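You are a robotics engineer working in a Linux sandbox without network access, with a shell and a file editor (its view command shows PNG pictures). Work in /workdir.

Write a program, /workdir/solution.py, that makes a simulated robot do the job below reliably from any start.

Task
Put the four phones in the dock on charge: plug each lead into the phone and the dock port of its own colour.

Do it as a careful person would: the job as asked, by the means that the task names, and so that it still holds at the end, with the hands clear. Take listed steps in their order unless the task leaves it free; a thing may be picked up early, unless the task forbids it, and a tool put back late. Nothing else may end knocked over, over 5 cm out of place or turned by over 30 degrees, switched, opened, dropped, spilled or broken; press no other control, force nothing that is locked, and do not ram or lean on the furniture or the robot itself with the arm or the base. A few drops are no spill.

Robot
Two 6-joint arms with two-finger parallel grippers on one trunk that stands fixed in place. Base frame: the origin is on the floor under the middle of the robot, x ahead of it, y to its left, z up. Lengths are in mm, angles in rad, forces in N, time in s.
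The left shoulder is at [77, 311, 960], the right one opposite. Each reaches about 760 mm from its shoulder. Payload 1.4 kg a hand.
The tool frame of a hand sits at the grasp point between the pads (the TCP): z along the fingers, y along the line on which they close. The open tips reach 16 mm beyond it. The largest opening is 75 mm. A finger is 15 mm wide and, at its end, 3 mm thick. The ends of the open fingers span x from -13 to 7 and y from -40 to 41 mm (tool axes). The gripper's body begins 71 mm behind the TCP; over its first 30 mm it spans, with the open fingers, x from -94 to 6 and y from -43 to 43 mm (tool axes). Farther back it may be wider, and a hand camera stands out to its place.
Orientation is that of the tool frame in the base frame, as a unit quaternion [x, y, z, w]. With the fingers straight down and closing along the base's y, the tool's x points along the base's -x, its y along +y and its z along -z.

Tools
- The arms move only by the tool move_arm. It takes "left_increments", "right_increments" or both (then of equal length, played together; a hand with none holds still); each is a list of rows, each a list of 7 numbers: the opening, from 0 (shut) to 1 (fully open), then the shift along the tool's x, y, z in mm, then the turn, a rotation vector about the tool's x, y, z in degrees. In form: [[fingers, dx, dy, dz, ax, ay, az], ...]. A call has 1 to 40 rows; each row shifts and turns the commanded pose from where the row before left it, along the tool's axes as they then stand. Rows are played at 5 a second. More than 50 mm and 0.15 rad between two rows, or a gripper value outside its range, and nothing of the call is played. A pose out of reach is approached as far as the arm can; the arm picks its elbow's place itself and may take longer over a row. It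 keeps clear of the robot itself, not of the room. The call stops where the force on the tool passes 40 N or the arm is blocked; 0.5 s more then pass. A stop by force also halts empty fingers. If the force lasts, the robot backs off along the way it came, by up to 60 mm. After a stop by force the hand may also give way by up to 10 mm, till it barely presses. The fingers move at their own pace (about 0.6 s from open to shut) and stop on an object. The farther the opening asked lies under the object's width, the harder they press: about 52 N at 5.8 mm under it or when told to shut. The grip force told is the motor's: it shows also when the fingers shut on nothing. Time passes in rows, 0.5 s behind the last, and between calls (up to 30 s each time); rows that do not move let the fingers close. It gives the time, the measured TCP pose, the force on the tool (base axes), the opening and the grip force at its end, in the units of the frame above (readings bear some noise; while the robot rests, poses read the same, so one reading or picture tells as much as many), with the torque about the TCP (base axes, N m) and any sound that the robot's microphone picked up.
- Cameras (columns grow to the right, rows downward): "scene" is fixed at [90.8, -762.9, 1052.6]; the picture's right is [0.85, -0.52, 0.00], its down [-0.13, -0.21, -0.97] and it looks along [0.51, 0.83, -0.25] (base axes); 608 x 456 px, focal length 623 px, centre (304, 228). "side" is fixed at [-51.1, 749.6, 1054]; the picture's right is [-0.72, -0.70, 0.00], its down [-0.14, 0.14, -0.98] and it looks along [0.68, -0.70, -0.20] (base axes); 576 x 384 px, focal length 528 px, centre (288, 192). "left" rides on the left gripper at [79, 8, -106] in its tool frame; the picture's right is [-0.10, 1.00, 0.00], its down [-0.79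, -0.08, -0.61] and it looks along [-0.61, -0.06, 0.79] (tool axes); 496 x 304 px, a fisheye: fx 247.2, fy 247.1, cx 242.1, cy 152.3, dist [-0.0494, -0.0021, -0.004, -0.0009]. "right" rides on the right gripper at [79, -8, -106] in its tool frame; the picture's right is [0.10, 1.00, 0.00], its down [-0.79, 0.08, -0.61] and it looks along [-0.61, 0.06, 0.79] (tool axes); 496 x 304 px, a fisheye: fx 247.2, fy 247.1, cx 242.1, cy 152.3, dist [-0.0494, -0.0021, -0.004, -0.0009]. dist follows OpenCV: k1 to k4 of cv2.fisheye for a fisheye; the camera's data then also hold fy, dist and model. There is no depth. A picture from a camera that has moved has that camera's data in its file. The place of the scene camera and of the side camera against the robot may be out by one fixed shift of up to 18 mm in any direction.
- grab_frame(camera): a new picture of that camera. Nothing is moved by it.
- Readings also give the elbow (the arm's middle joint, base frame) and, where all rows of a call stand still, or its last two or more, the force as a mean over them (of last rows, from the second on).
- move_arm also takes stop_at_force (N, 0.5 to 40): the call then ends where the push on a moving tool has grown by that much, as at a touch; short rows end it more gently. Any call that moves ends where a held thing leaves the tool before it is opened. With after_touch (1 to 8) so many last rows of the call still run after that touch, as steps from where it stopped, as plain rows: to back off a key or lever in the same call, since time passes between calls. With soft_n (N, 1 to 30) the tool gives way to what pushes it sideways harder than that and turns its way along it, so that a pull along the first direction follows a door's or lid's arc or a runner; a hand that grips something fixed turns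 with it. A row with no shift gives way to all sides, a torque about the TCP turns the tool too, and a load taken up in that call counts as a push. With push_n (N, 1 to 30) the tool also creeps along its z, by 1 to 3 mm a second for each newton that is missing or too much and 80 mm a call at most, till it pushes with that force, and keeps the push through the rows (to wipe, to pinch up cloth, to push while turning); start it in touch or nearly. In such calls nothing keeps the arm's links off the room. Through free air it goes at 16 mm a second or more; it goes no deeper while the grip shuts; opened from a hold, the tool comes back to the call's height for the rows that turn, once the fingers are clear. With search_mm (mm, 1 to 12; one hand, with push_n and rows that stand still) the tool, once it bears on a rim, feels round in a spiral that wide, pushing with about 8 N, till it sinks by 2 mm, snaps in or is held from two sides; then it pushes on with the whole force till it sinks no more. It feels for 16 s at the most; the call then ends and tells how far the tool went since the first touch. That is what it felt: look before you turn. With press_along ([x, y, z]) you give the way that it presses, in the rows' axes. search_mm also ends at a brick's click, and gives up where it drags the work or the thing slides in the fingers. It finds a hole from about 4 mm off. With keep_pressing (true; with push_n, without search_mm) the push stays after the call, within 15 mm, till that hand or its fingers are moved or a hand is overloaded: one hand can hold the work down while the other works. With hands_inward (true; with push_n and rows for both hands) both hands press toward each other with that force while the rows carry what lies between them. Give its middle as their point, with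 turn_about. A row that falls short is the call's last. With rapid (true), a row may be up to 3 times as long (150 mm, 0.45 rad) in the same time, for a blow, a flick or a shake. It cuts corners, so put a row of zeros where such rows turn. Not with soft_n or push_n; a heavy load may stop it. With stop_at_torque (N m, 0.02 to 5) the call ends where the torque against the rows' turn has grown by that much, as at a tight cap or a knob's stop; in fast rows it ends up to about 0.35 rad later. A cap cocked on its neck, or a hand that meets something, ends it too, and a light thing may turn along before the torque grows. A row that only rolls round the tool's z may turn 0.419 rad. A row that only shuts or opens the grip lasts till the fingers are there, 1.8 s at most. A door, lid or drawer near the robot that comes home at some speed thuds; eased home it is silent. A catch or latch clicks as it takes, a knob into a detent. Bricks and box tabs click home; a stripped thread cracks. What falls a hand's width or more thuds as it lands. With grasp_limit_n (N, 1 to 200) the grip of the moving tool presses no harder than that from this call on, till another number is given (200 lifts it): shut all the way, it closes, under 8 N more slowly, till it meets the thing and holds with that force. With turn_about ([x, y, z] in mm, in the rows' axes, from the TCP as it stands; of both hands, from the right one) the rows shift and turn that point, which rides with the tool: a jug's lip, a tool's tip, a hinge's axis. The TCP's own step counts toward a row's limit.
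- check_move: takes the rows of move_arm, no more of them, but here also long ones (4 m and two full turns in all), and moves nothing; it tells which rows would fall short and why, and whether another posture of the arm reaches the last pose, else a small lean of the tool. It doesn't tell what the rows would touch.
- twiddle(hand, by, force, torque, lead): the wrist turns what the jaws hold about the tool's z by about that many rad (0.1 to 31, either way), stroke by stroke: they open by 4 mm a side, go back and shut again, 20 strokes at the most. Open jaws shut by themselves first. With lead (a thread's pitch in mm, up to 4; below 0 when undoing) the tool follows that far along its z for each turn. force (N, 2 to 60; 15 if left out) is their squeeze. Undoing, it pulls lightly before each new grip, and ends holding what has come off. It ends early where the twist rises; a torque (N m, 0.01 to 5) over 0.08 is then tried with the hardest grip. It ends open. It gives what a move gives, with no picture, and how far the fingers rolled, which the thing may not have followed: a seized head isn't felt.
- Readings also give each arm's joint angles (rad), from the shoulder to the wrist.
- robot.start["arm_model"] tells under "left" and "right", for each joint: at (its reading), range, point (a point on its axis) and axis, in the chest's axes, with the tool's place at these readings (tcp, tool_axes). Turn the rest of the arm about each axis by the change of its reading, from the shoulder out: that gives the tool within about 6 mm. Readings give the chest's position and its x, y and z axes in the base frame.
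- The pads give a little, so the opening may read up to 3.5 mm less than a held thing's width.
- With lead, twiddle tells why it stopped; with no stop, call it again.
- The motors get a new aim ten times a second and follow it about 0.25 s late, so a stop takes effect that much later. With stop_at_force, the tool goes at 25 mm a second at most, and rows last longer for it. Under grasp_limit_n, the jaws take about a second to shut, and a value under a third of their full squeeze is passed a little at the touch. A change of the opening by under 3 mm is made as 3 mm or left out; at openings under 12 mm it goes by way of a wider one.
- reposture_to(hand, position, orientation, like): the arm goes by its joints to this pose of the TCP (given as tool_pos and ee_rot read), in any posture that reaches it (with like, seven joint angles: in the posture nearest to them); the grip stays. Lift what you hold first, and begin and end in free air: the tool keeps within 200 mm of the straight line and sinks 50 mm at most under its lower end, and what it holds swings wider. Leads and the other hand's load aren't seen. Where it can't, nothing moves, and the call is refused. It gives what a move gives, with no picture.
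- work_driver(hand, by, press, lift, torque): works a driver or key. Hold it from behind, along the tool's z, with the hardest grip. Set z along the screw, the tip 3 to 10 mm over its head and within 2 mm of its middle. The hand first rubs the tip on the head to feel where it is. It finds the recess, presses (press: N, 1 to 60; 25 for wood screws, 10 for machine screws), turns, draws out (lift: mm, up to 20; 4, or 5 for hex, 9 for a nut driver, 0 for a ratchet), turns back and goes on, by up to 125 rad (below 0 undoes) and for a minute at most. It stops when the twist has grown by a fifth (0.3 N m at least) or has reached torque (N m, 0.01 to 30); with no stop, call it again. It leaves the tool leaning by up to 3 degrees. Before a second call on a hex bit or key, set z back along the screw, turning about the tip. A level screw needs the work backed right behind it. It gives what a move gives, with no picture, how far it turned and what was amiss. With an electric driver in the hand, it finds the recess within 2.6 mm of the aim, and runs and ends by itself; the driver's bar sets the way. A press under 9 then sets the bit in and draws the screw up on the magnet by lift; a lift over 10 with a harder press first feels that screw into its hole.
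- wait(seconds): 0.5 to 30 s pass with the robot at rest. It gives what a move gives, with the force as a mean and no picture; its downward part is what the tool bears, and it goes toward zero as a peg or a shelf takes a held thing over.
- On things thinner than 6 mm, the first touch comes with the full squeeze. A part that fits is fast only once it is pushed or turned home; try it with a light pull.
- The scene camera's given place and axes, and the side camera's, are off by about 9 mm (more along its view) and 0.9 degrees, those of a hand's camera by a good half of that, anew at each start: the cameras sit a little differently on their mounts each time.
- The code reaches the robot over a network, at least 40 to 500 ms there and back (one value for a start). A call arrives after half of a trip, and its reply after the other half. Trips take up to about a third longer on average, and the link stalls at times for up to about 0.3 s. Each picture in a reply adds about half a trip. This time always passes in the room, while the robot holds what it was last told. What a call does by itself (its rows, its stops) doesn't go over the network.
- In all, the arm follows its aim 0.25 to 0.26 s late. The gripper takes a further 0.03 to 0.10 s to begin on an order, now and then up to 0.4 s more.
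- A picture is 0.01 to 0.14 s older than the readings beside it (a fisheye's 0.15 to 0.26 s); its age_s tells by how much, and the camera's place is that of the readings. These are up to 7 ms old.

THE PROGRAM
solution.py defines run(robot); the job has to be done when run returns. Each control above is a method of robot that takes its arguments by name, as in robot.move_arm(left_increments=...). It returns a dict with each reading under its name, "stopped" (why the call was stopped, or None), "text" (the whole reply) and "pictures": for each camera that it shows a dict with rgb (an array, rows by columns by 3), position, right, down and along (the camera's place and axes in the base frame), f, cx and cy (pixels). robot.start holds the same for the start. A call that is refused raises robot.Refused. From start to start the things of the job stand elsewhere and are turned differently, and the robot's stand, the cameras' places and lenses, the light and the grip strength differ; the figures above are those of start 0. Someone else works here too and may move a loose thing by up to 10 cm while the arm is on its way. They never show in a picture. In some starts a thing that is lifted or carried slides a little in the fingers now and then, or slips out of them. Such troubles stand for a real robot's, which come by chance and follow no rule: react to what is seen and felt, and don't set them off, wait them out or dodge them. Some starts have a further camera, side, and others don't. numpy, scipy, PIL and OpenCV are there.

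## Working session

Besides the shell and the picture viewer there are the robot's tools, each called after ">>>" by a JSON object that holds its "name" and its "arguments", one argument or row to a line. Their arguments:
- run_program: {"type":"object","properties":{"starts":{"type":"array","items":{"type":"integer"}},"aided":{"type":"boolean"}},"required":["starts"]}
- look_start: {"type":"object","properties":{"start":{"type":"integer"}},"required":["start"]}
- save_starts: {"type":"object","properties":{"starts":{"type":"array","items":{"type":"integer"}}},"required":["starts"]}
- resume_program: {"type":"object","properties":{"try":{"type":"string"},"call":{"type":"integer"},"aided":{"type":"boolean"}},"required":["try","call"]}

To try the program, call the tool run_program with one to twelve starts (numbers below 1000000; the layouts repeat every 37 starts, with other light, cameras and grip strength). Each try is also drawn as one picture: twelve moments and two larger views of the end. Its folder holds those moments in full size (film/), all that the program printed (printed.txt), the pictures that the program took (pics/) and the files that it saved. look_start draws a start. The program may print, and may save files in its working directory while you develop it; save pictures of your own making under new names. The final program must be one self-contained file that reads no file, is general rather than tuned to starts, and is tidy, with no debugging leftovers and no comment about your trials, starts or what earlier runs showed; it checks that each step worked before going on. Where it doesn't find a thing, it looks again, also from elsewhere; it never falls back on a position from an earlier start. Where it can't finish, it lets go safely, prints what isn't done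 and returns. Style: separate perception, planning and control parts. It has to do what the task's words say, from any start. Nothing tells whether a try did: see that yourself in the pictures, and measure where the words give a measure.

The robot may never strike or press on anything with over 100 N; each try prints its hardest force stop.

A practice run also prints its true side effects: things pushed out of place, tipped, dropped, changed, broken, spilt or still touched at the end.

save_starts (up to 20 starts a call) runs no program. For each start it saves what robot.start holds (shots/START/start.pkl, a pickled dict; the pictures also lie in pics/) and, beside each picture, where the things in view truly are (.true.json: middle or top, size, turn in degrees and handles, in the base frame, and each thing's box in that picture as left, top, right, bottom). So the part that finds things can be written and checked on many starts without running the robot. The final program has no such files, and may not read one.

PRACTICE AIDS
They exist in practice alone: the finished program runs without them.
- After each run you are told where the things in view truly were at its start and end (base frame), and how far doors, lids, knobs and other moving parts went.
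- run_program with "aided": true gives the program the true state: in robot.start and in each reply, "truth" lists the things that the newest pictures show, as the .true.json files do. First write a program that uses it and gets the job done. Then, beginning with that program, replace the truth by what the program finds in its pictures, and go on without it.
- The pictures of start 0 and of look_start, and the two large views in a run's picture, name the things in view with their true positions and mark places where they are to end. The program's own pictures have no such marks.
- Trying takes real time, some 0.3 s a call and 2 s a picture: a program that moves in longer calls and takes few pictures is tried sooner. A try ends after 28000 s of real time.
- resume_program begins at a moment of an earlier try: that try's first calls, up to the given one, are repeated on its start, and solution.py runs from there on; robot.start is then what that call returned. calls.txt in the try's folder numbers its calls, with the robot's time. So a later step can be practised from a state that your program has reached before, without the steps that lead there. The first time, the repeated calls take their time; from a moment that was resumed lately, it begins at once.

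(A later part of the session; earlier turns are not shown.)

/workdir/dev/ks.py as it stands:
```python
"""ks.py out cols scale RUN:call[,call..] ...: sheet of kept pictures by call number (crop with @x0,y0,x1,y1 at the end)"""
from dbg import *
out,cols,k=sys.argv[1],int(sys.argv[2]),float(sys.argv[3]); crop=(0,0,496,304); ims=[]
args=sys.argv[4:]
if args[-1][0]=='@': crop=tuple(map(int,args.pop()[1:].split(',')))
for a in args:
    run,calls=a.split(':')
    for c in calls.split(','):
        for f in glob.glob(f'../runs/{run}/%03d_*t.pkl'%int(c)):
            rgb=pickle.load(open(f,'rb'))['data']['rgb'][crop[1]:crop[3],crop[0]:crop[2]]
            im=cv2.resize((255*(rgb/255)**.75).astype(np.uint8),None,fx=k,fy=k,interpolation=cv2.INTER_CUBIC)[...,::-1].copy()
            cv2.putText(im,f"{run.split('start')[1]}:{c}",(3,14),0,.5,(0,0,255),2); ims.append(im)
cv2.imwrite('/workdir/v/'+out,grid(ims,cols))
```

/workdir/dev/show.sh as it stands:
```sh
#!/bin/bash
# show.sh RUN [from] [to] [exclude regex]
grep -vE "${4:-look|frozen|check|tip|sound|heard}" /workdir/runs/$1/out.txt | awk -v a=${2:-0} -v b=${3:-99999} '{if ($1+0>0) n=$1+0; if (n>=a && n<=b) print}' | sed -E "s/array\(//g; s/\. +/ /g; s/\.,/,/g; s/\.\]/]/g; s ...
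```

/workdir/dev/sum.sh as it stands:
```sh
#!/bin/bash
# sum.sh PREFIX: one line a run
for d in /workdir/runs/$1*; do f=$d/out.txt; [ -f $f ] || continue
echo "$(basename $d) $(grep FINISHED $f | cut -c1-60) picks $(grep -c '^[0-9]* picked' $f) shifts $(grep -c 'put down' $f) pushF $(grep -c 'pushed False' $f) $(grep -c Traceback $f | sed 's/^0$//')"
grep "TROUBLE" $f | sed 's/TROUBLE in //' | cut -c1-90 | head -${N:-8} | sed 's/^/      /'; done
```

>>> {"name": "run_program", "arguments": {
  "starts": [134,135,173,137,138,139,140,141,142,143,144,145],
  "aided": true
}}

```text
start 134: the program ran to its end; ended at 958 s after 676 calls; force stops 0; side effects: none; picture: runs/076_start134/film.png
truly, at the start (base frame, mm): yellow lead middle [442.0, 329.0, 722.0]; wide yellow plug middle [527.0, 305.0, 724.0], turned -120.0 degrees; slim yellow plug middle [506.0, 269.0, 724.0], turned -119.0 degrees; purple lead middle [519.0, 229.0, 722.0]; wide purple plug middle [606.0, 247.0, 724.0], turned -91.0 degrees; slim purple plug middle [604.0, 205.0, 724.0], turned -92.0 degrees; green lead middle [629.0, -276.0, 722.0]; wide green plug middle [706.0, -234.0, 724.0], turned -76.0 degrees; slim green plug middle [717.0, -275.0, 724.0], turned -76.0 degrees; orange lead middle [492.0, -351.0, 722.0]; wide orange plug middle [580.0, -360.0, 724.0], turned -110.0 degrees; slim orange plug middle [566.0, -400.0, 724.0], turned -110.0 degrees; orange phone middle [542.0, -146.0, 771.0], turned -89.0 degrees; green phone middle [541.0, -64.0, 771.0], turned -89.0 degrees; purple phone middle [540.0, 18.0, 771.0], turned -89.0 degrees; charging dock middle [544.0, -22.0, 748.0], turned -89.0 degrees
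truly, at the end (base frame, mm): yellow lead middle [377.0, 114.0, 735.0]; wide yellow plug middle [457.0, 141.0, 742.0], turned -89.0 degrees; slim yellow plug middle [457.0, 101.0, 771.0], turned -89.0 degrees; purple lead middle [376.0, 34.0, 736.0]; wide purple plug middle [458.0, 59.0, 742.0], turned -89.0 degrees; slim purple plug middle [455.0, 19.0, 771.0], turned -90.0 degrees; green lead middle [383.0, -100.0, 743.0]; wide green plug middle [460.0, -105.0, 742.0], turned -90.0 degrees; slim green plug middle [459.0, -66.0, 771.0], turned -89.0 degrees; orange lead middle [382.0, -171.0, 742.0]; wide orange plug middle [461.0, -187.0, 742.0], turned -90.0 degrees; slim orange plug middle [460.0, -147.0, 771.0], turned -89.0 degrees; orange phone middle [543.0, -146.0, 771.0], turned -89.0 degrees; ultraviolet curing lamp middle [695.0, 280.0, 752.0], turned -90.0 degrees; yellow phone middle [539.0, 101.0, 771.0], turned -89.0 degrees; curing lamp key middle [695.0, 240.0, 784.0], slid to -0.0 (shut 0.0, open 2.0)
truly, parts that move: curing lamp key slides from 0 (shut) to 2 (open) mm: -0 at the start, -0 to -0 on the way, -0 at the end; new phone battery pull tab turns from -9 (shut) to 180 (open) degrees: -9 at the start, -9 to -9 on the way, -9 at the end

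start 135: the program ran to its end; ended at 1551 s after 904 calls; force stops 0; side effects: none; picture: runs/076_start135/film.png
truly, at the start (base frame, mm): yellow lead middle [361.0, 465.0, 722.0]; wide yellow plug middle [443.0, 497.0, 724.0], turned -82.0 degrees; slim yellow plug middle [449.0, 455.0, 724.0], turned -82.0 degrees; purple lead middle [457.0, 410.0, 722.0]; wide purple plug middle [540.0, 440.0, 724.0], turned -84.0 degrees; slim purple plug middle [544.0, 398.0, 724.0], turned -84.0 degrees; green lead middle [551.0, -51.0, 722.0]; wide green plug middle [639.0, -39.0, 724.0], turned -96.0 degrees; slim green plug middle [635.0, -81.0, 724.0], turned -96.0 degrees; orange lead middle [389.0, -133.0, 722.0]; wide orange plug middle [471.0, -164.0, 724.0], turned -125.0 degrees; slim orange plug middle [447.0, -199.0, 724.0], turned -125.0 degrees; yellow phone middle [484.0, 293.0, 771.0], turned -94.0 degrees; teal phone middle [665.0, -340.0, 724.0], turned 86.0 degrees; red phone middle [665.0, -450.0, 724.0], turned 98.0 degrees
truly, at the end (base frame, mm): yellow lead middle [322.0, 319.0, 738.0]; wide yellow plug middle [405.0, 339.0, 742.0], turned -94.0 degrees; slim yellow plug middle [403.0, 298.0, 771.0], turned -94.0 degrees; purple lead middle [318.0, 240.0, 735.0]; wide purple plug middle [400.0, 258.0, 742.0], turned -94.0 degrees; slim purple plug middle [397.0, 218.0, 771.0], turned -94.0 degrees; green lead middle [313.0, 112.0, 739.0]; wide green plug middle [389.0, 94.0, 742.0], turned -95.0 degrees; slim green plug middle [392.0, 134.0, 771.0], turned -93.0 degrees; orange lead middle [307.0, 36.0, 738.0]; wide orange plug middle [383.0, 12.0, 742.0], turned -94.0 degrees; slim orange plug middle [386.0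, 52.0, 771.0], turned -94.0 degrees; yellow phone middle [485.0, 293.0, 771.0], turned -94.0 degrees; curing lamp key middle [645.0, 440.0, 784.0], slid to -0.0 (shut 0.0, open 2.0); ultraviolet curing lamp middle [645.0, 480.0, 752.0], turned -90.0 degrees; green circuit board middle [625.0, 330.0, 721.0], turned 85.0 degrees
truly, parts that move: curing lamp key slides from 0 (shut) to 2 (open) mm: -0 at the start, -0 to -0 on the way, -0 at the end; new phone battery pull tab turns from -9 (shut) to 180 (open) degrees: -9 at the start, -9 to -9 on the way, -9 at the end
Setback: the dock's corner is out of reach.
Setback: the dock's corner is out of reach.
Setback: the dock's corner is out of reach.
Setback: the plug is not between the fingers.
Setback: the wide plug measured 1.2 mm between the fingers.
Setback: the wide plug measured 1.2 mm between the fingers.

start 173: the program ran to its end; ended at 930 s after 666 calls; force stops 0; side effects: none; picture: runs/076_start173/film.png
truly, at the start (base frame, mm): yellow lead middle [485.0, 538.0, 722.0]; wide yellow plug middle [573.0, 536.0, 724.0], turned -105.0 degrees; slim yellow plug middle [562.0, 495.0, 724.0], turned -105.0 degrees; purple lead middle [513.0, 440.0, 722.0]; wide purple plug middle [601.0, 448.0, 724.0], turned -98.0 degrees; slim purple plug middle [595.0, 407.0, 724.0], turned -98.0 degrees; green lead middle [481.0, -90.0, 722.0]; wide green plug middle [568.0, -72.0, 724.0], turned -92.0 degrees; slim green plug middle [567.0, -114.0, 724.0], turned -92.0 degrees; orange lead middle [420.0, -141.0, 722.0]; wide orange plug middle [506.0, -159.0, 724.0], turned -115.0 degrees; slim orange plug middle [489.0, -197.0, 724.0], turned -115.0 degrees
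truly, at the end (base frame, mm): yellow lead middle [436.0, 296.0, 738.0]; wide yellow plug middle [516.0, 325.0, 742.0], turned -89.0 degrees; slim yellow plug middle [518.0, 284.0, 771.0], turned -88.0 degrees; purple lead middle [438.0, 215.0, 738.0]; wide purple plug middle [518.0, 243.0, 742.0], turned -89.0 degrees; slim purple plug middle [520.0, 202.0, 771.0], turned -88.0 degrees; green lead middle [444.0, 92.0, 742.0]; wide green plug middle [523.0, 79.0, 742.0], turned -89.0 degrees; slim green plug middle [522.0, 120.0, 771.0], turned -88.0 degrees; orange lead middle [446.0, 11.0, 742.0]; wide orange plug middle [525.0, -3.0, 742.0], turned -89.0 degrees; slim orange plug middle [524.0, 37.0, 771.0], turned -88.0 degrees; yellow phone middle [600.0, 286.0, 771.0], turned -89.0 degrees; curing lamp key middle [745.0, 440.0, 784.0], slid to -0.0 (shut 0.0, open 2.0); ultraviolet curing lamp middle [745.0, 480.0, 752.0], turned -90.0 degrees; teal phone middle [765.0, -340.0, 724.0], turned 86.0 degrees
truly, parts that move: curing lamp key slides from 0 (shut) to 2 (open) mm: -0 at the start, -0 to -0 on the way, -0 at the end

start 137: the program ran to its end; ended at 1086 s after 714 calls; force stops 0; side effects: none; picture: runs/076_start137/film.png
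truly, at the start (base frame, mm): yellow lead middle [420.0, 430.0, 723.0]; wide yellow plug middle [483.0, 488.0, 724.0], turned -60.0 degrees; slim yellow plug middle [506.0, 455.0, 724.0], turned -64.0 degrees; purple lead middle [413.0, 377.0, 723.0]; wide purple plug middle [500.0, 385.0, 725.0], turned -101.0 degrees; slim purple plug middle [496.0, 342.0, 724.0], turned -99.0 degrees; green lead middle [518.0, -147.0, 722.0]; wide green plug middle [600.0, -112.0, 724.0], turned -81.0 degrees; slim green plug middle [604.0, -153.0, 724.0], turned -81.0 degrees; orange lead middle [416.0, -214.0, 722.0]; wide orange plug middle [499.0, -211.0, 724.0], turned -103.0 degrees; slim orange plug middle [503.0, -229.0, 724.0], turned -89.0 degrees; purple phone middle [523.0, 148.0, 771.0], turned -95.0 degrees; yellow phone middle [530.0, 230.0, 771.0], turned -95.0 degrees; green phone middle [516.0, 66.0, 771.0], turned -95.0 degrees; charging dock middle [522.0, 107.0, 748.0], turned -95.0 degrees
truly, at the end (base frame, mm): yellow lead middle [374.0, 247.0, 733.0]; wide yellow plug middle [452.0, 278.0, 742.0], turned -95.0 degrees; slim yellow plug middle [449.0, 237.0, 771.0], turned -95.0 degrees; purple lead middle [380.0, 217.0, 757.0]; wide purple plug middle [445.0, 196.0, 742.0], turned -94.0 degrees; slim purple plug middle [442.0, 156.0, 771.0], turned -95.0 degrees; green lead middle [355.0, 51.0, 738.0]; wide green plug middle [431.0, 32.0, 742.0], turned -95.0 degrees; slim green plug middle [435.0, 73.0, 771.0], turned -95.0 degrees; orange lead middle [349.0, -22.0, 737.0]; wide orange plug middle [424.0, -49.0, 742.0], turned -95.0 degrees; slim orange plug middle [427.0, -9.0, 771.0], turned -95.0 degrees; yellow phone middle [531.0, 230.0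, 771.0], turned -95.0 degrees; curing lamp key middle [695.0, 390.0, 784.0], slid to -0.0 (shut 0.0, open 2.0); ultraviolet curing lamp middle [695.0, 430.0, 752.0], turned -90.0 degrees; green circuit board middle [675.0, 280.0, 721.0], turned 85.0 degrees
truly, parts that move: curing lamp key slides from 0 (shut) to 2 (open) mm: -0 at the start, -0 to -0 on the way, -0 at the end

start 138: the program ran to its end; ended at 991 s after 600 calls; force stops 0; side effects: none; picture: runs/076_start138/film.png
truly, at the start (base frame, mm): yellow lead middle [280.0, 337.0, 722.0]; wide yellow plug middle [368.0, 343.0, 724.0], turned -100.0 degrees; slim yellow plug middle [360.0, 301.0, 724.0], turned -100.0 degrees; purple lead middle [427.0, 273.0, 722.0]; wide purple plug middle [509.0, 306.0, 724.0], turned -82.0 degrees; slim purple plug middle [515.0, 265.0, 724.0], turned -82.0 degrees; green lead middle [323.0, -223.0, 722.0]; wide green plug middle [411.0, -225.0, 724.0], turned -105.0 degrees; slim green plug middle [400.0, -266.0, 724.0], turned -105.0 degrees; orange lead middle [379.0, -342.0, 722.0]; wide orange plug middle [464.0, -319.0, 724.0], turned -88.0 degrees; slim orange plug middle [466.0, -360.0, 724.0], turned -88.0 degrees; orange phone middle [463.0, -104.0, 771.0], turned -90.0 degrees; yellow phone middle [463.0, 142.0, 771.0], turned -90.0 degrees; purple phone middle [463.0, 60.0, 771.0], turned -90.0 degrees; green phone middle [463.0, -22.0, 771.0], turned -90.0 degrees
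truly, at the end (base frame, mm): yellow lead middle [300.0, 156.0, 739.0]; wide yellow plug middle [381.0, 183.0, 742.0], turned -90.0 degrees; slim yellow plug middle [381.0, 142.0, 771.0], turned -90.0 degrees; purple lead middle [300.0, 75.0, 739.0]; wide purple plug middle [381.0, 101.0, 742.0], turned -90.0 degrees; slim purple plug middle [381.0, 60.0, 771.0], turned -90.0 degrees; green lead middle [305.0, -59.0, 743.0]; wide green plug middle [381.0, -63.0, 742.0], turned -91.0 degrees; slim green plug middle [381.0, -24.0, 771.0], turned -90.0 degrees; orange lead middle [302.0, -128.0, 742.0]; wide orange plug middle [381.0, -145.0, 742.0], turned -90.0 degrees; slim orange plug middle [382.0, -106.0, 771.0], turned -90.0 degrees; curing lamp key middle [595.0, 290.0, 784.0], slid to -0.0 (shut 0.0, open 2.0); ultraviolet curing lamp middle [595.0, 330.0, 752.0], turned -90.0 degrees; yellow phone middle [464.0, 142.0, 771.0], turned -90.0 degrees; orange phone middle [464.0, -105.0, 771.0], turned -90.0 degrees
truly, parts that move: curing lamp key slides from 0 (shut) to 2 (open) mm: -0 at the start, -0 to -0 on the way, -0 at the end

start 139: the program ran to its end; ended at 1046 s after 632 calls; force stops 0; side effects: none; picture: runs/076_start139/film.png
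truly, at the start (base frame, mm): yellow lead middle [320.0, 437.0, 723.0]; wide yellow plug middle [408.0, 446.0, 724.0], turned -98.0 degrees; slim yellow plug middle [402.0, 404.0, 725.0], turned -98.0 degrees; purple lead middle [413.0, 392.0, 722.0]; wide purple plug middle [500.0, 400.0, 724.0], turned -99.0 degrees; slim purple plug middle [494.0, 359.0, 724.0], turned -99.0 degrees; green lead middle [371.0, -162.0, 722.0]; wide green plug middle [452.0, -128.0, 724.0], turned -81.0 degrees; slim green plug middle [459.0, -169.0, 724.0], turned -81.0 degrees; orange lead middle [392.0, -263.0, 722.0]; wide orange plug middle [474.0, -230.0, 724.0], turned -82.0 degrees; slim orange plug middle [480.0, -271.0, 724.0], turned -82.0 degrees; orange phone middle [450.0, -15.0, 771.0], turned -89.0 degrees; green phone middle [449.0, 67.0, 771.0], turned -89.0 degrees; yellow phone middle [447.0, 231.0, 771.0], turned -89.0 degrees; charging dock middle [452.0, 108.0, 748.0], turned -89.0 degrees
truly, at the end (base frame, mm): yellow lead middle [283.0, 245.0, 740.0]; wide yellow plug middle [365.0, 271.0, 742.0], turned -89.0 degrees; slim yellow plug middle [365.0, 230.0, 771.0], turned -89.0 degrees; purple lead middle [285.0, 162.0, 737.0]; wide purple plug middle [366.0, 189.0, 742.0], turned -89.0 degrees; slim purple plug middle [366.0, 148.0, 771.0], turned -89.0 degrees; green lead middle [289.0, 41.0, 742.0]; wide green plug middle [368.0, 25.0, 742.0], turned -90.0 degrees; slim green plug middle [367.0, 66.0, 771.0], turned -89.0 degrees; orange lead middle [290.0, -44.0, 742.0]; wide orange plug middle [369.0, -57.0, 742.0], turned -89.0 degrees; slim orange plug middle [368.0, -17.0, 771.0], turned -89.0 degrees; yellow phone middle [448.0, 231.0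, 771.0], turned -89.0 degrees; curing lamp key middle [595.0, 390.0, 784.0], slid to -0.0 (shut 0.0, open 2.0); ultraviolet curing lamp middle [595.0, 430.0, 752.0], turned -90.0 degrees; microfibre cloth middle [596.0, -227.0, 723.0], its own corners [[665.0, -294.0, 723.0], [661.0, -164.0, 725.0], [531.0, -163.0, 723.0], [535.0, -292.0, 723.0]], 100% lying open
truly, parts that move: curing lamp key slides from 0 (shut) to 2 (open) mm: -0 at the start, -0 to -0 on the way, -0 at the end

start 140: the program ran to its end; ended at 2507 s after 1961 calls; force stops 0; side effects: none; picture: runs/076_start140/film.png
truly, at the start (base frame, mm): yellow lead middle [379.0, 390.0, 722.0]; wide yellow plug middle [466.0, 406.0, 724.0], turned -94.0 degrees; slim yellow plug middle [463.0, 364.0, 724.0], turned -94.0 degrees; purple lead middle [432.0, 286.0, 722.0]; wide purple plug middle [515.0, 313.0, 724.0], turned -86.0 degrees; slim purple plug middle [519.0, 272.0, 724.0], turned -86.0 degrees; green lead middle [351.0, -195.0, 722.0]; wide green plug middle [436.0, -170.0, 724.0], turned -88.0 degrees; slim green plug middle [438.0, -212.0, 724.0], turned -88.0 degrees; orange lead middle [309.0, -321.0, 722.0]; wide orange plug middle [389.0, -286.0, 724.0], turned -80.0 degrees; slim orange plug middle [397.0, -327.0, 724.0], turned -80.0 degrees; yellow phone middle [422.0, 175.0, 771.0], turned -93.0 degrees; orange phone middle [410.0, -70.0, 771.0], turned -93.0 degrees; green phone middle [414.0, 12.0, 771.0], turned -93.0 degrees; purple phone middle [418.0, 94.0, 771.0], turned -93.0 degrees
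truly, at the end (base frame, mm): yellow lead middle [282.0, 199.0, 737.0]; wide yellow plug middle [365.0, 221.0, 742.0], turned -93.0 degrees; slim yellow plug middle [362.0, 179.0, 771.0], turned -93.0 degrees; purple lead middle [278.0, 118.0, 736.0]; wide purple plug middle [360.0, 139.0, 742.0], turned -93.0 degrees; slim purple plug middle [358.0, 99.0, 771.0], turned -93.0 degrees; green lead middle [276.0, -79.0, 751.0]; wide green plug middle [313.0, -189.0, 728.0], turned 93.0 degrees; slim green plug middle [353.0, 15.0, 771.0], turned -93.0 degrees; orange lead middle [269.0, -93.0, 745.0]; wide orange plug middle [344.0, -106.0, 742.0], turned -96.0 degrees; slim orange plug middle [348.0, -66.0, 771.0], turned -93.0 degrees; curing lamp key middle [595.0, 340.0, 784.0], slid to -0.0 (shut 0.0, open 2.0); ultraviolet curing lamp middle [595.0, 380.0, 752.0], turned -90.0 degrees; yellow phone middle [444.0, 174.0, 771.0], turned -93.0 degrees; green circuit board middle [575.0, 230.0, 721.0], turned 85.0 degrees
truly, parts that move: curing lamp key slides from 0 (shut) to 2 (open) mm: -0 at the start, -0 to -0 on the way, -0 at the end
Setback: the right arm was held up.
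Setback: the plug has tipped in the fingers.
Setback: the plug has tipped in the fingers.
Setback: the wide plug measured 17.3 mm between the fingers.
Setback: the plug has tipped in the fingers.
Setback: the wide plug measured 17.8 mm between the fingers.
Setback: the wide plug measured 17.5 mm between the fingers.
Setback: the right arm was held up.
Setback: the plug has tipped in the fingers.
Setback: the right arm was held up.
Setback: the plug has tipped in the fingers.
Setback: the plug is not between the fingers.
Setback: the wide plug measured 9.3 mm between the fingers.
Setback: the wide plug measured 9.3 mm between the fingers.
Setback: the wide plug measured 9.3 mm between the fingers.
Setback: the plug is not between the fingers.
Not done: the wide plug of the green lead is not in its port.

start 141: the program ran to its end; ended at 907 s after 625 calls; force stops 0; side effects: none; picture: runs/076_start141/film.png
truly, at the start (base frame, mm): yellow lead middle [442.0, 445.0, 722.0]; wide yellow plug middle [529.0, 436.0, 724.0], turned -110.0 degrees; slim yellow plug middle [515.0, 396.0, 724.0], turned -110.0 degrees; purple lead middle [403.0, 329.0, 722.0]; wide purple plug middle [489.0, 344.0, 724.0], turned -94.0 degrees; slim purple plug middle [487.0, 302.0, 724.0], turned -94.0 degrees; green lead middle [391.0, -181.0, 722.0]; wide green plug middle [475.0, -154.0, 724.0], turned -86.0 degrees; slim green plug middle [478.0, -196.0, 724.0], turned -86.0 degrees; orange lead middle [341.0, -285.0, 722.0]; wide orange plug middle [427.0, -265.0, 724.0], turned -91.0 degrees; slim orange plug middle [426.0, -307.0, 724.0], turned -91.0 degrees; yellow phone middle [470.0, 191.0, 771.0], turned -87.0 degrees; orange phone middle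 [483.0, -55.0, 771.0], turned -87.0 degrees; purple phone middle [475.0, 109.0, 771.0], turned -87.0 degrees; green phone middle [479.0, 27.0, 771.0], turned -87.0 degrees
truly, at the end (base frame, mm): yellow lead middle [307.0, 197.0, 735.0]; wide yellow plug middle [386.0, 227.0, 742.0], turned -87.0 degrees; slim yellow plug middle [389.0, 186.0, 771.0], turned -87.0 degrees; purple lead middle [312.0, 115.0, 734.0]; wide purple plug middle [391.0, 145.0, 742.0], turned -87.0 degrees; slim purple plug middle [393.0, 105.0, 771.0], turned -87.0 degrees; green lead middle [321.0, -7.0, 740.0]; wide green plug middle [399.0, -19.0, 742.0], turned -87.0 degrees; slim green plug middle [398.0, 21.0, 771.0], turned -87.0 degrees; orange lead middle [325.0, -84.0, 741.0]; wide orange plug middle [404.0, -101.0, 742.0], turned -87.0 degrees; slim orange plug middle [402.0, -61.0, 771.0], turned -87.0 degrees; yellow phone middle [471.0, 191.0, 771.0], turned -87.0 degrees; curing lamp key middle [645.0, 340.0, 784.0], slid to -0.0 (shut 0.0, open 2.0); orange phone middle [484.0, -56.0, 771.0], turned -87.0 degrees; microfibre cloth middle [646.0, -277.0, 723.0], its own corners [[715.0, -344.0, 723.0], [711.0, -214.0, 725.0], [581.0, -213.0, 723.0], [585.0, -342.0, 723.0]], 100% lying open
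truly, parts that move: curing lamp key slides from 0 (shut) to 2 (open) mm: -0 at the start, -0 to -0 on the way, -0 at the end

start 142: the program ran to its end; ended at 975 s after 673 calls; force stops 0; side effects: none; picture: runs/076_start142/film.png
truly, at the start (base frame, mm): yellow lead middle [530.0, 440.0, 722.0]; wide yellow plug middle [594.0, 498.0, 724.0], turned -64.0 degrees; slim yellow plug middle [617.0, 462.0, 724.0], turned -61.0 degrees; purple lead middle [510.0, 407.0, 724.0]; wide purple plug middle [599.0, 414.0, 725.0], turned -99.0 degrees; slim purple plug middle [591.0, 372.0, 724.0], turned -99.0 degrees; green lead middle [471.0, -125.0, 722.0]; wide green plug middle [558.0, -112.0, 724.0], turned -95.0 degrees; slim green plug middle [555.0, -154.0, 724.0], turned -95.0 degrees; orange lead middle [502.0, -206.0, 722.0]; wide orange plug middle [590.0, -210.0, 724.0], turned -107.0 degrees; slim orange plug middle [579.0, -250.0, 724.0], turned -107.0 degrees; ultraviolet curing lamp plug middle [690.0, 658.0, 805.0], turned 0.0 degrees
truly, at the end (base frame, mm): yellow lead middle [388.0, 253.0, 738.0]; wide yellow plug middle [468.0, 281.0, 742.0], turned -88.0 degrees; slim yellow plug middle [470.0, 240.0, 771.0], turned -88.0 degrees; purple lead middle [390.0, 171.0, 738.0]; wide purple plug middle [471.0, 199.0, 742.0], turned -88.0 degrees; slim purple plug middle [472.0, 159.0, 771.0], turned -88.0 degrees; green lead middle [397.0, 41.0, 743.0]; wide green plug middle [476.0, 35.0, 742.0], turned -89.0 degrees; slim green plug middle [474.0, 74.0, 771.0], turned -87.0 degrees; orange lead middle [399.0, -30.0, 742.0]; wide orange plug middle [478.0, -47.0, 742.0], turned -88.0 degrees; slim orange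 plug middle [477.0, -6.0, 771.0], turned -88.0 degrees; yellow phone middle [552.0, 242.0, 771.0], turned -88.0 degrees; curing lamp key middle [695.0, 390.0, 784.0], slid to -0.0 (shut 0.0, open 2.0); ultraviolet curing lamp middle [695.0, 430.0, 752.0], turned -90.0 degrees; microfibre cloth middle [696.0, -227.0, 723.0], its own corners [[765.0, -294.0, 723.0], [761.0, -164.0, 725.0], [631.0, -163.0, 723.0], [635.0, -292.0, 723.0]], 100% lying open
truly, parts that move: curing lamp key slides from 0 (shut) to 2 (open) mm: -0 at the start, -0 to -0 on the way, -0 at the end

start 143: the program ran to its end; ended at 1055 s after 648 calls; force stops 0; side effects: none; picture: runs/076_start143/film.png
truly, at the start (base frame, mm): yellow lead middle [510.0, 428.0, 722.0]; wide yellow plug middle [596.0, 408.0, 724.0], turned -117.0 degrees; slim yellow plug middle [578.0, 371.0, 724.0], turned -117.0 degrees; purple lead middle [507.0, 309.0, 722.0]; wide purple plug middle [593.0, 329.0, 724.0], turned -91.0 degrees; slim purple plug middle [593.0, 287.0, 724.0], turned -91.0 degrees; green lead middle [440.0, -205.0, 722.0]; wide green plug middle [526.0, -183.0, 724.0], turned -89.0 degrees; slim green plug middle [526.0, -225.0, 724.0], turned -89.0 degrees; orange lead middle [491.0, -275.0, 722.0]; wide orange plug middle [578.0, -260.0, 724.0], turned -94.0 degrees; slim orange plug middle [575.0, -302.0, 724.0], turned -94.0 degrees; yellow phone middle [505.0, 192.0, 771.0], turned -84.0 degrees
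truly, at the end (base frame, mm): yellow lead middle [343.0, 191.0, 733.0]; wide yellow plug middle [419.0, 225.0, 742.0], turned -84.0 degrees; slim yellow plug middle [424.0, 184.0, 771.0], turned -84.0 degrees; purple lead middle [350.0, 110.0, 734.0]; wide purple plug middle [427.0, 143.0, 742.0], turned -84.0 degrees; slim purple plug middle [431.0, 103.0, 771.0], turned -84.0 degrees; green lead middle [366.0, -21.0, 741.0]; wide green plug middle [444.0, -20.0, 742.0], turned -85.0 degrees; slim green plug middle [440.0, 20.0, 771.0], turned -84.0 degrees; orange lead middle [372.0, -91.0, 741.0]; wide orange plug middle [452.0, -102.0, 742.0], turned -84.0 degrees; slim orange plug middle [448.0, -61.0, 771.0], turned -84.0 degrees; yellow phone middle [505.0, 192.0, 771.0], turned -84.0 degrees; orange phone middle [530.0, -53.0, 771.0], turned -84.0 degrees; microfibre cloth middle [696.0, -277.0, 723.0], its own corners [[765.0, -344.0, 723.0], [761.0, -214.0, 725.0], [631.0, -212.0, 723.0], [635.0, -342.0, 723.0]], 100% lying open; curing lamp key middle [695.0, 340.0, 784.0], slid to -0.0 (shut 0.0, open 2.0)
truly, parts that move: curing lamp key slides from 0 (shut) to 2 (open) mm: -0 at the start, -0 to -0 on the way, -0 at the end

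start 144: the program ran to its end; ended at 1039 s after 689 calls; force stops 0; side effects: none; picture: runs/076_start144/film.png
truly, at the start (base frame, mm): yellow lead middle [552.0, 363.0, 722.0]; wide yellow plug middle [640.0, 365.0, 724.0], turned -102.0 degrees; slim yellow plug middle [631.0, 324.0, 724.0], turned -102.0 degrees; purple lead middle [489.0, 247.0, 722.0]; wide purple plug middle [572.0, 276.0, 724.0], turned -85.0 degrees; slim purple plug middle [576.0, 234.0, 724.0], turned -85.0 degrees; green lead middle [633.0, -230.0, 722.0]; wide green plug middle [717.0, -203.0, 724.0], turned -86.0 degrees; slim green plug middle [720.0, -245.0, 724.0], turned -86.0 degrees; orange lead middle [475.0, -300.0, 722.0]; wide orange plug middle [562.0, -312.0, 724.0], turned -112.0 degrees; slim orange plug middle [547.0, -351.0, 724.0], turned -112.0 degrees; orange phone middle [576.0, -115.0, 771.0], turned -88.0 degrees; green phone middle [574.0, -33.0, 771.0], turned -88.0 degrees; purple phone middle [571.0, 49.0, 771.0], turned -88.0 degrees; charging dock middle [576.0, 8.0, 748.0], turned -88.0 degrees
truly, at the end (base frame, mm): yellow lead middle [407.0, 142.0, 733.0]; wide yellow plug middle [486.0, 170.0, 742.0], turned -88.0 degrees; slim yellow plug middle [485.0, 130.0, 771.0], turned -88.0 degrees; purple lead middle [409.0, 61.0, 734.0]; wide purple plug middle [489.0, 88.0, 742.0], turned -88.0 degrees; slim purple plug middle [488.0, 48.0, 771.0], turned -89.0 degrees; green lead middle [416.0, -69.0, 741.0]; wide green plug middle [494.0, -76.0, 742.0], turned -89.0 degrees; slim green plug middle [493.0, -36.0, 771.0], turned -88.0 degrees; orange lead middle [418.0, -141.0, 738.0]; wide orange plug middle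 [496.0, -158.0, 742.0], turned -89.0 degrees; slim orange plug middle [495.0, -117.0, 770.0], turned -88.0 degrees; orange phone middle [578.0, -115.0, 771.0], turned -88.0 degrees; yellow phone middle [567.0, 132.0, 771.0], turned -88.0 degrees; curing lamp key middle [745.0, 290.0, 784.0], slid to -0.0 (shut 0.0, open 2.0); ultraviolet curing lamp middle [745.0, 330.0, 752.0], turned -90.0 degrees
truly, parts that move: curing lamp key slides from 0 (shut) to 2 (open) mm: -0 at the start, -0 to -0 on the way, -0 at the end

start 145: the program ran to its end; ended at 994 s after 697 calls; force stops 0; side effects: none; picture: runs/076_start145/film.png
truly, at the start (base frame, mm): yellow lead middle [542.0, 348.0, 722.0]; wide yellow plug middle [617.0, 395.0, 724.0], turned -72.0 degrees; slim yellow plug middle [630.0, 355.0, 724.0], turned -72.0 degrees; purple lead middle [468.0, 263.0, 722.0]; wide purple plug middle [554.0, 282.0, 724.0], turned -91.0 degrees; slim purple plug middle [553.0, 240.0, 724.0], turned -91.0 degrees; green lead middle [542.0, -240.0, 722.0]; wide green plug middle [629.0, -228.0, 724.0], turned -96.0 degrees; slim green plug middle [625.0, -270.0, 724.0], turned -96.0 degrees; orange lead middle [503.0, -335.0, 722.0]; wide orange plug middle [589.0, -355.0, 724.0], turned -117.0 degrees; slim orange plug middle [571.0, -392.0, 724.0], turned -117.0 degrees
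truly, at the end (base frame, mm): yellow lead middle [446.0, 166.0, 739.0]; wide yellow plug middle [531.0, 181.0, 742.0], turned -99.0 degrees; slim yellow plug middle [525.0, 140.0, 771.0], turned -99.0 degrees; purple lead middle [435.0, 85.0, 737.0]; wide purple plug middle [519.0, 100.0, 742.0], turned -99.0 degrees; slim purple plug middle [512.0, 60.0, 771.0], turned -99.0 degrees; green lead middle [419.0, -47.0, 742.0]; wide green plug middle [494.0, -63.0, 742.0], turned -99.0 degrees; slim green plug middle [500.0, -23.0, 771.0], turned -98.0 degrees; orange lead middle [408.0, -113.0, 739.0]; wide orange plug middle [482.0, -144.0, 742.0], turned -99.0 degrees; slim orange plug middle [488.0, -103.0, 771.0], turned -99.0 degrees; yellow phone middle [607.0, 128.0, 771.0], turned -99.0 degrees; curing lamp key middle [745.0, 290.0, 784.0], slid to -0.0 (shut 0.0, open 2.0); ultraviolet curing lamp middle [745.0, 330.0, 752.0], turned -90.0 degrees; purple phone middle [594.0, 47.0, 771.0], turned -99.0 degrees
truly, parts that move: curing lamp key slides from 0 (shut) to 2 (open) mm: -0 at the start, -0 to -0 on the way, -0 at the end
```

```bash
cd /workdir; bash dev/sum.sh 076; bash dev/show.sh 076_start140 0 900 "look|frozen|tip|sound|heard|plugs|touch|hold|lined|pushed [TF]" | awk '/== connect 2/{p=1} p || /room|under|pushed dock/' | head -70
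```

```text
076_start134 FINISHED 8 calls 676 clock 958.4 picks 11 shifts 3 pushF 0 
076_start135 FINISHED 8 calls 904 clock 1550.5 picks 11 shifts 5 pushF 2 
      56 lift_dock the dock's corner is out of reach
      63 lift_dock the dock's corner is out of reach
      68 lift_dock the dock's corner is out of reach
      161 pick_up the plug is not between the fingers
      387 close_on the wide plug measured 1.2 mm between the fingers
      519 close_on the wide plug measured 1.2 mm between the fingers
076_start137 FINISHED 8 calls 714 clock 1085.7 picks 9 shifts 3 pushF 0 
076_start138 FINISHED 8 calls 600 clock 991.3 picks 8 shifts 0 pushF 0 
076_start139 FINISHED 8 calls 632 clock 1046.3 picks 8 shifts 1 pushF 0 
076_start140 FINISHED 7 calls 1961 clock 2506.9 picks 20 shifts 13 pushF 0 
      578 advance the right arm was held up
      618 examine_plug the plug has tipped in the fingers
      681 examine_plug the plug has tipped in the fingers
      748 close_on the wide plug measured 17.3 mm between the fingers
      848 examine_plug the plug has tipped in the fingers
      963 close_on the wide plug measured 17.8 mm between the fingers
      1006 close_on the wide plug measured 17.5 mm between the fingers
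      1154 line_up the right arm was held up
076_start141 FINISHED 8 calls 625 clock 906.9 picks 9 shifts 1 pushF 0 
076_start142 FINISHED 8 calls 673 clock 974.7 picks 8 shifts 0 pushF 0 
076_start143 FINISHED 8 calls 648 clock 1054.8 picks 9 shifts 2 pushF 0 
076_start144 FINISHED 8 calls 689 clock 1039.3 picks 9 shifts 2 pushF 1 
076_start145 FINISHED 8 calls 697 clock 994.0 picks 8 shifts 0 pushF 0 
076_start173 FINISHED 8 calls 666 clock 929.5 picks 9 shifts 1 pushF 1 
48 under dock [-22.1 54.1]
56 under dock [-38.5 88.5]
90 room 30
116 pushed dock [440.0, 52.0, 748.0]
190 room 10
== connect 2 t 502
 540 grip [74 -224 0 7 -30 0] 25.0
553 picked wide w 14.7 [0.8 -0.9 -0.3] (0.97, 0.97)
 check 555 right hand would fall short: row 8 (row 8: the arm would meet the robots body; short by 33.0 mm and 0.332 rad; another posture of the arm reaches the last pose
 556 carry [[96, -218, 130], [-5, -261, 318], [-5, -261, 294], [-17, -202, 260], [-29, -138, 205], [-39, -89, 130], [-18, -123, 72], [-18, -123, 22]]
 !! 560 None ["right hand out of reach, approached as far as the arm can: row 11 (row 11: the arm would meet the robots body; short by 3.0 mm and 0.035 rad)"]
 check 561 right hand would fall short: row 2, 3 (row 2: the arm would meet the robots body; short by 34.0 mm and 1.082 rad; another posture of the arm reaches the last p
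 check 562 right hand would fall short: row 2, 3 (row 2: the arm would meet the robots body; short by 28.0 mm and 1.082 rad; another posture of the arm reaches the last p
 check 563 right hand would fall short: row 2, 3 (row 2: the arm would meet the robots body; short by 61.0 mm and 1.082 rad; another posture of the arm reaches the last p
 check 564 right hand would fall short: row 2, 3 (row 2: the arm would meet the robots body; short by 58.0 mm and 1.082 rad; another posture of the arm reaches the last p
 check 565 right hand would fall short: row 2, 3 (row 2: the arm would meet the robots body; short by 90.0 mm and 1.082 rad; another posture of the arm reaches the last p
 check 566 right hand would fall short: row 2, 3 (row 2: the arm would meet the robots body; short by 88.0 mm and 1.082 rad; another posture of the arm reaches the last p
578 put down [-33.1 -213.3 0 -54.7 -29.7 -0.5]
578 TROUBLE in advance the right arm was held up
-- recover
 592 grip [-27 -218 0 -39 -30 0] 30.0
603 picked wide w 15.0 [0.3 -1.1 0.2] (0.86, 0.89)
 check 605 right hand would fall short: row 8 (row 8: the arm would meet the robots body; short by 28.0 mm and 0.297 rad; another posture of the arm reaches the last pose
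 606 carry [[-7, -232, 130], [-5, -261, 318], [-5, -261, 294], [-17, -202, 260], [-29, -138, 205], [-39, -89, 130], [-18, -123, 72], [-18, -123, 22]]
 618 in hand [-2.4 -8 25 ] ([-34, -125, 23], 0, 82)
 check 619 right hand would fall short: row 2, 3 (row 2: the arm would meet the robots body; short by 31.0 mm and 0.855 rad; another posture of the arm reaches the last p
628 put down [-50.8 -153.7 0 -55.1 -30.2 0.1]
-- recover
 check 655 right hand would fall short: row 5 (row 5: the arm would meet the robots body; short by 36.0 mm and 0.0 rad; another posture of the arm reaches the last pose)
 656 grip [-51 -158 0 -28 -26 -0] 30.0
667 picked wide w 15.2 [1.2 -1.3 0.8] (0.63, 0.63)
 check 669 right hand would fall short: row 8 (row 8: the arm would meet the robots body; short by 8.0 mm and 0.087 rad; another posture of the arm reaches the last pose)
 670 carry [[-30, -169, 130], [-5, -261, 318], [-5, -261, 294], [-17, -202, 260], [-29, -138, 205], [-39, -89, 130], [-18, -123, 72], [-18, -123, 22]]
 681 in hand [-1.6 -6.3 26.5] ([-33, -123, 25], 0, 77)
691 put down [-63.3 -153.1 0 -55 -26.8 0.1]
-- recover
 check 718 right hand would fall short: row 2, 3 (row 2: the arm would meet the robots body; short by 63.0 mm and 0.0 rad; another posture of the arm reaches the last pos
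 719 grip [-60 -157 0 -32 -26 0] 30.0
748 TROUBLE in close_on the wide plug measured 17.3 mm between the fingers
-- recover
 check 770 right hand would fall short: row 2, 3, 5 (row 2: the arm would meet the robots body; short by 62.0 mm and 0.0 rad; another posture of the arm reaches the last 
 771 grip [-60 -157 0 -33 -26 0] 30.0
 775 plan shift wide [-60 -157 0 -33 -18 0] 25.0 [-45 -172 -0 -33 -18 0]
795 picked wide w 16.1 [0 -1 -0.1] (0.54, 0.54)
805 put down [-44.5 -171.6 -0 -32.6 -18 0 ]
 820 grip [-50 -174 0 -32 -30 -0] 30.0
833 picked wide w 15.2 [-0.6 -1.1 0.4] (0.63, 0.63)
 check 835 right hand would fall short: row 8, 9 (row 8: the arm would meet the robots body; short by 30.0 mm and 0.297 rad; another posture of the arm reaches the last p
 836 carry [[-32, -186, 130], [-5, -261, 317], [-5, -261, 294], [-17, -202, 260], [-29, -138, 205], [-39, -89, 130], [-18, -123, 72], [-18, -123, 22]]
 848 in hand [-0.5 -3.9 22.5] ([-33, -124, 26], 0, 74)
 check 849 right hand would fall short: row 2, 3 (row 2: the arm would meet the robots body; short by 33.0 mm and 0.89 rad; another posture of the arm reaches the last po
860 put down [-50.2 -154.5 0 -55 -30.4 -0.1]
-- recover
 887 grip [-47 -154 0 -47 -30 0] 30.0
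 891 plan shift wide [-47 -154 0 -47 -18 0] 25.0 [-62 -169 -0 -47 -18 -0]
```

```bash
cd /workdir; bash dev/show.sh 076_start135 0 900 "look|frozen|tip|sound|heard|hold|lined|pushed [TF]" | awk '/== connect 1/{p=1} /== connect 2/{p=0} !p' | head -80
```

```text
20 located left [396.9 179.5 714.5 -3.2 -0.1 0.2 1 1 0.9 -2.2] [-5 -3.7 -1.2]
40 located right [398.1 175.1 721 -4.9 -0.2 0.2 0.2 2.8 -0.4 -0.1] [-4.9 -1.1 -1.6]
 45 plugs yellow [(slim, [36, 285, 4, 9], 0.82, 280), (wide, [28, 328, 4, 13], 0.84, 281)]
 48 plugs purple [(wide, [129, 276, 4, 8], 0.9, 317), (slim, [136, 235, 4, 9], 0.78, 325)]
48 under dock [-24.8 0.2]
 53 plugs orange [(slim, [78, -378, 3, -31], 0.8, 306), (wide, [100, -342, 4, -29], 0.83, 307)]
 56 plugs green [(wide, [260, -198, 4, 1], 0.78, 412), (slim, [259, -240, 4, 2], 0.76, 404)]
56 under dock [11.5 107.1]
56 TROUBLE in lift_dock the docks corner is out of reach
-- recover
63 TROUBLE in lift_dock the docks corner is out of reach
-- recover
68 TROUBLE in lift_dock the docks corner is out of reach
-- recover
81 room 0
== connect 2 t 458
 367 plugs green [(wide, [263, -198, 5, 1], 0.71, 419), (slim, [263, -240, 4, 2], 0.8, 412)]
 367 plan grip wide fussy None
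 371 plan shift wide fussy [241 -198 5 -9 -29 19] 25.0 [201 -228 5 -9 -29 19]
 373 plugs green [(slim, [260, -241, 2, -2], 0.69, 169), (wide, [261, -198, 2, -0], 0.67, 173)]
 379 touch [236.1 -197.9 6 -10.1 -28.2 19.5] aim [236.4 -197.8] [0 -0.7 2.4]
 384 touch [231.9 -198.3 7.3 -7.7 -28.7 20 ] aim [231.4 -198 ] [6 3 -1]
387 TROUBLE in close_on the wide plug measured 1.2 mm between the fingers
-- recover
 399 plugs green [(wide, [265, -183, 4, 10], 0.8, 422), (slim, [263, -240, 4, 1], 0.84, 410)]
 399 plan grip wide fussy None
 403 plan shift wide fussy None
 406 plan pull wide fussy None
 406 plan grip wide None
 410 plan shift wide [243 -187 2 2 -39 12] 25.0 [93 -232 2 2 -39 12]
 412 plugs green [(slim, [258, -242, 2, -3], 0.81, 162), (wide, [262, -185, 2, 6], 0.6, 171)]
 418 touch [238.3 -187.1 0.8 -1.5 -39.4 11.7] aim [237.5 -187.4] [-6.6 -4.2 5.8]
 427 touch [235.2 -185.3 2.3 -0.7 -39.2 11.9] aim [235.3 -185.7] [-0.9 -1 1.8]
 433 touch [234 -187.2 3.2 0.2 -39.4 11.8] aim [233.4 -186.8] [1.3 1 1.5]
435 picked wide w 14.8 [-3.4 -1 0 ] (0.81, 0.81)
 440 touch [95.1 -230.6 5.1 2.4 -39.6 11.8] aim [93.4 -231.6] [-4.1 -1.3 5.6]
442 put down [93.4 -231.6 2.4 2.4 -39.4 11.7]
 447 plugs green [(wide, [149, -192, 4, 37], 0.79, 346), (slim, [228, -245, 4, 20], 0.79, 385)]
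 447 plan grip wide None
 451 plan shift wide [131 -205 5 27 -29 19] 25.0 [131 -225 5 27 -29 19]
 453 plugs green [(slim, [224, -244, 2, 22], 0.79, 206), (wide, [147, -190, 3, 42], 0.63, 176)]
 458 touch [126.8 -205.8 4.8 31.8 -28.7 20.1] aim [128.2 -205.9] [2.6 -0.8 4.2]
460 picked wide w 15.5 [0.2 -1.1 0.2] (0.8, 0.8)
 463 touch [130.6 -225.6 8.5 26.8 -28.6 19.4] aim [131.1 -225.2] [1.3 0.7 0.3]
465 put down [131.1 -225.2 4.5 27 -28.6 19.4]
 470 plugs green [(wide, [161, -203, 4, 28], 0.88, 348), (slim, [229, -243, 4, 21], 0.83, 384)]
 470 plan grip wide None
 474 plan shift wide [142 -214 2 23 -30 10] 25.0 [142 -224 2 23 -30 10]
 476 plugs green [(slim, [224, -243, 3, 22], 0.65, 211), (wide, [159, -202, 2, 31], 0.65, 176)]
 480 touch [137.7 -214.5 2.9 26.1 -29.5 10.3] aim [137.8 -214.7] [0.5 0.2 2.9]
482 picked wide w 15.1 [-0.9 -1 -0 ] (0.63, 0.63)
 486 touch [142.3 -223.1 7.3 23.5 -30 10.2] aim [141.6 -223.8] [0.2 0.4 0.2]
488 put down [141.6 -223.8 2.4 23.1 -29.6 10.4]
 493 plugs green [(wide, [169, -208, 4, 26], 0.91, 351), (slim, [228, -243, 4, 22], 0.82, 384)]
 494 grip [149 -218 0 26 -30 -0] 30.0
 496 plugs green [(slim, [227, -240, 3, 23], 0.72, 210), (wide, [168, -204, 3, 27], 0.77, 174)]
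 496 plan grip wide None
 500 plan shift wide [149 -213 2 21 -30 10] 25.0 [149 -223 2 21 -30 10]
 502 plugs green [(slim, [228, -241, 3, 23], 0.7, 209), (wide, [170, -204, 3, 27], 0.61, 177)]
 507 touch [147.8 -215.7 2.5 22.1 -29.5 10.3] aim [147.8 -215.4] [-5.1 -2.6 8.3]
 512 touch [147.3 -216.7 6.9 22.4 -29.9 10.5] aim [146.1 -217.3] [-4 -1.5 1.1]
 516 touch [141.2 -222.3 7.1 21 -30 10.5] aim [139.9 -222.9] [-0.1 1.7 1.5]
519 TROUBLE in close_on the wide plug measured 1.2 mm between the fingers
-- recover
 531 plugs green [(wide, [167, -200, 4, 33], 0.87, 354), (slim, [228, -243, 4, 23], 0.84, 384)]
 531 plan grip wide None
 535 plan shift wide [149 -212 2 28 -30 10] 25.0 [149 -222 2 28 -30 10]
 538 plan pull wide [127 -228 0 33 -18 0] 16.0 [98 -257 0 33 -18 0]
 546 touch [124.9 -225.1 -0.5 33.2 -17.8 -0 ] aim [124.6 -224.4] [-5.3 -2.2 7.8]
547 pinched 1.9
 553 touch [101.7 -254.3 0 33.8 -18.8 -0.2] aim [97.6 -256.9] [-2.2 -1.5 4.5]
555 put down [97.6 -256.9 0 33.3 -18 0 ]
 560 plugs green [(wide, [147, -226, 4, 33], 0.85, 335), (slim, [210, -244, 4, 33], 0.83, 370)]
 561 grip [129 -238 0 33 -30 -0] 30.0
 563 plugs green [(slim, [208, -242, 2, 33], 0.61, 213), (wide, [147, -223, 2, 35], 0.73, 176)]
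 570 touch [126.8 -237.2 -0.3 34.6 -29.7 -0.1] aim [127.3 -236.9] [0.3 -0.8 6.1]
572 picked wide w 14.8 [-0.3 -0.9 -0.3] (0.63, 0.66)
 574 carry [[145, -224, 130], [-5, -261, 319], [-5, -261, 295], [-17, -202, 260], [-29, -138, 205], [-39, -89, 130], [-23, -123, 72], [-23, -123, 22]]
 585 in hand [-0.1 -0.1 0 ] ([-35, -127, 20], 1, 89)
612 seated wide green -0.1 (0.68, 0.74) {wide: ([-13, -82, 22], 0, 89), slim: ([-15, -288, 5], -50, 87)}
```

```bash
cd /workdir; grep -n -B1 "BACK_PUSH\|DOCK_LEEWAY" bak/src_040/*.py bak/src_052/*.py | head -30; cd dev; ls ../runs/076_start140/*t.pkl | sed 's/.*\///' | awk -F_ '$1>=556 && $1<=720' | tr '\n' ' '; python3 ks.py a.png 4 1 076_start140:$(ls ../runs/076_start140/*t.pkl | sed 's/.*\///; s/_.*//' | awk '$1>=556 && $1<=720' | head -16 | tr '\n' ',' | sed 's/,$//')
```

```text
bak/src_040/f_job.py-8-# How far a dock that stands too near the robot may be pushed back.
bak/src_040/f_job.py:9:DOCK_LEEWAY = 25.0
--
bak/src_040/f_job.py-37-        for _ in range(2):
bak/src_040/f_job.py:38:            distance = min(plan_room([self.own_arm(slot) for slot in range(4)]), DOCK_LEEWAY - apart(home, self.left.calibration.dock))
--
bak/src_052/f_job.py-8-# How far a dock that stands too near the robot may be pushed back.
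bak/src_052/f_job.py:9:DOCK_LEEWAY = 25.0
--
bak/src_052/f_job.py-38-        for _ in range(2):
bak/src_052/f_job.py:39:            distance = min(plan_room([self.own_arm(slot) for slot in range(4)]), DOCK_LEEWAY - apart(home, self.left.calibration.dock))
586_left.pkl 591_right.pkl 594_right.pkl 602_right.pkl 614_left.pkl 618_right.pkl 640_left.pkl 645_right.pkl 648_right.pkl 651_right.pkl 654_right.pkl 658_right.pkl 666_right.pkl 677_left.pkl 681_right.pkl 703_left.pkl 708_right.pkl 711_right.pkl 714_right.pkl 717_right.pkl 
```

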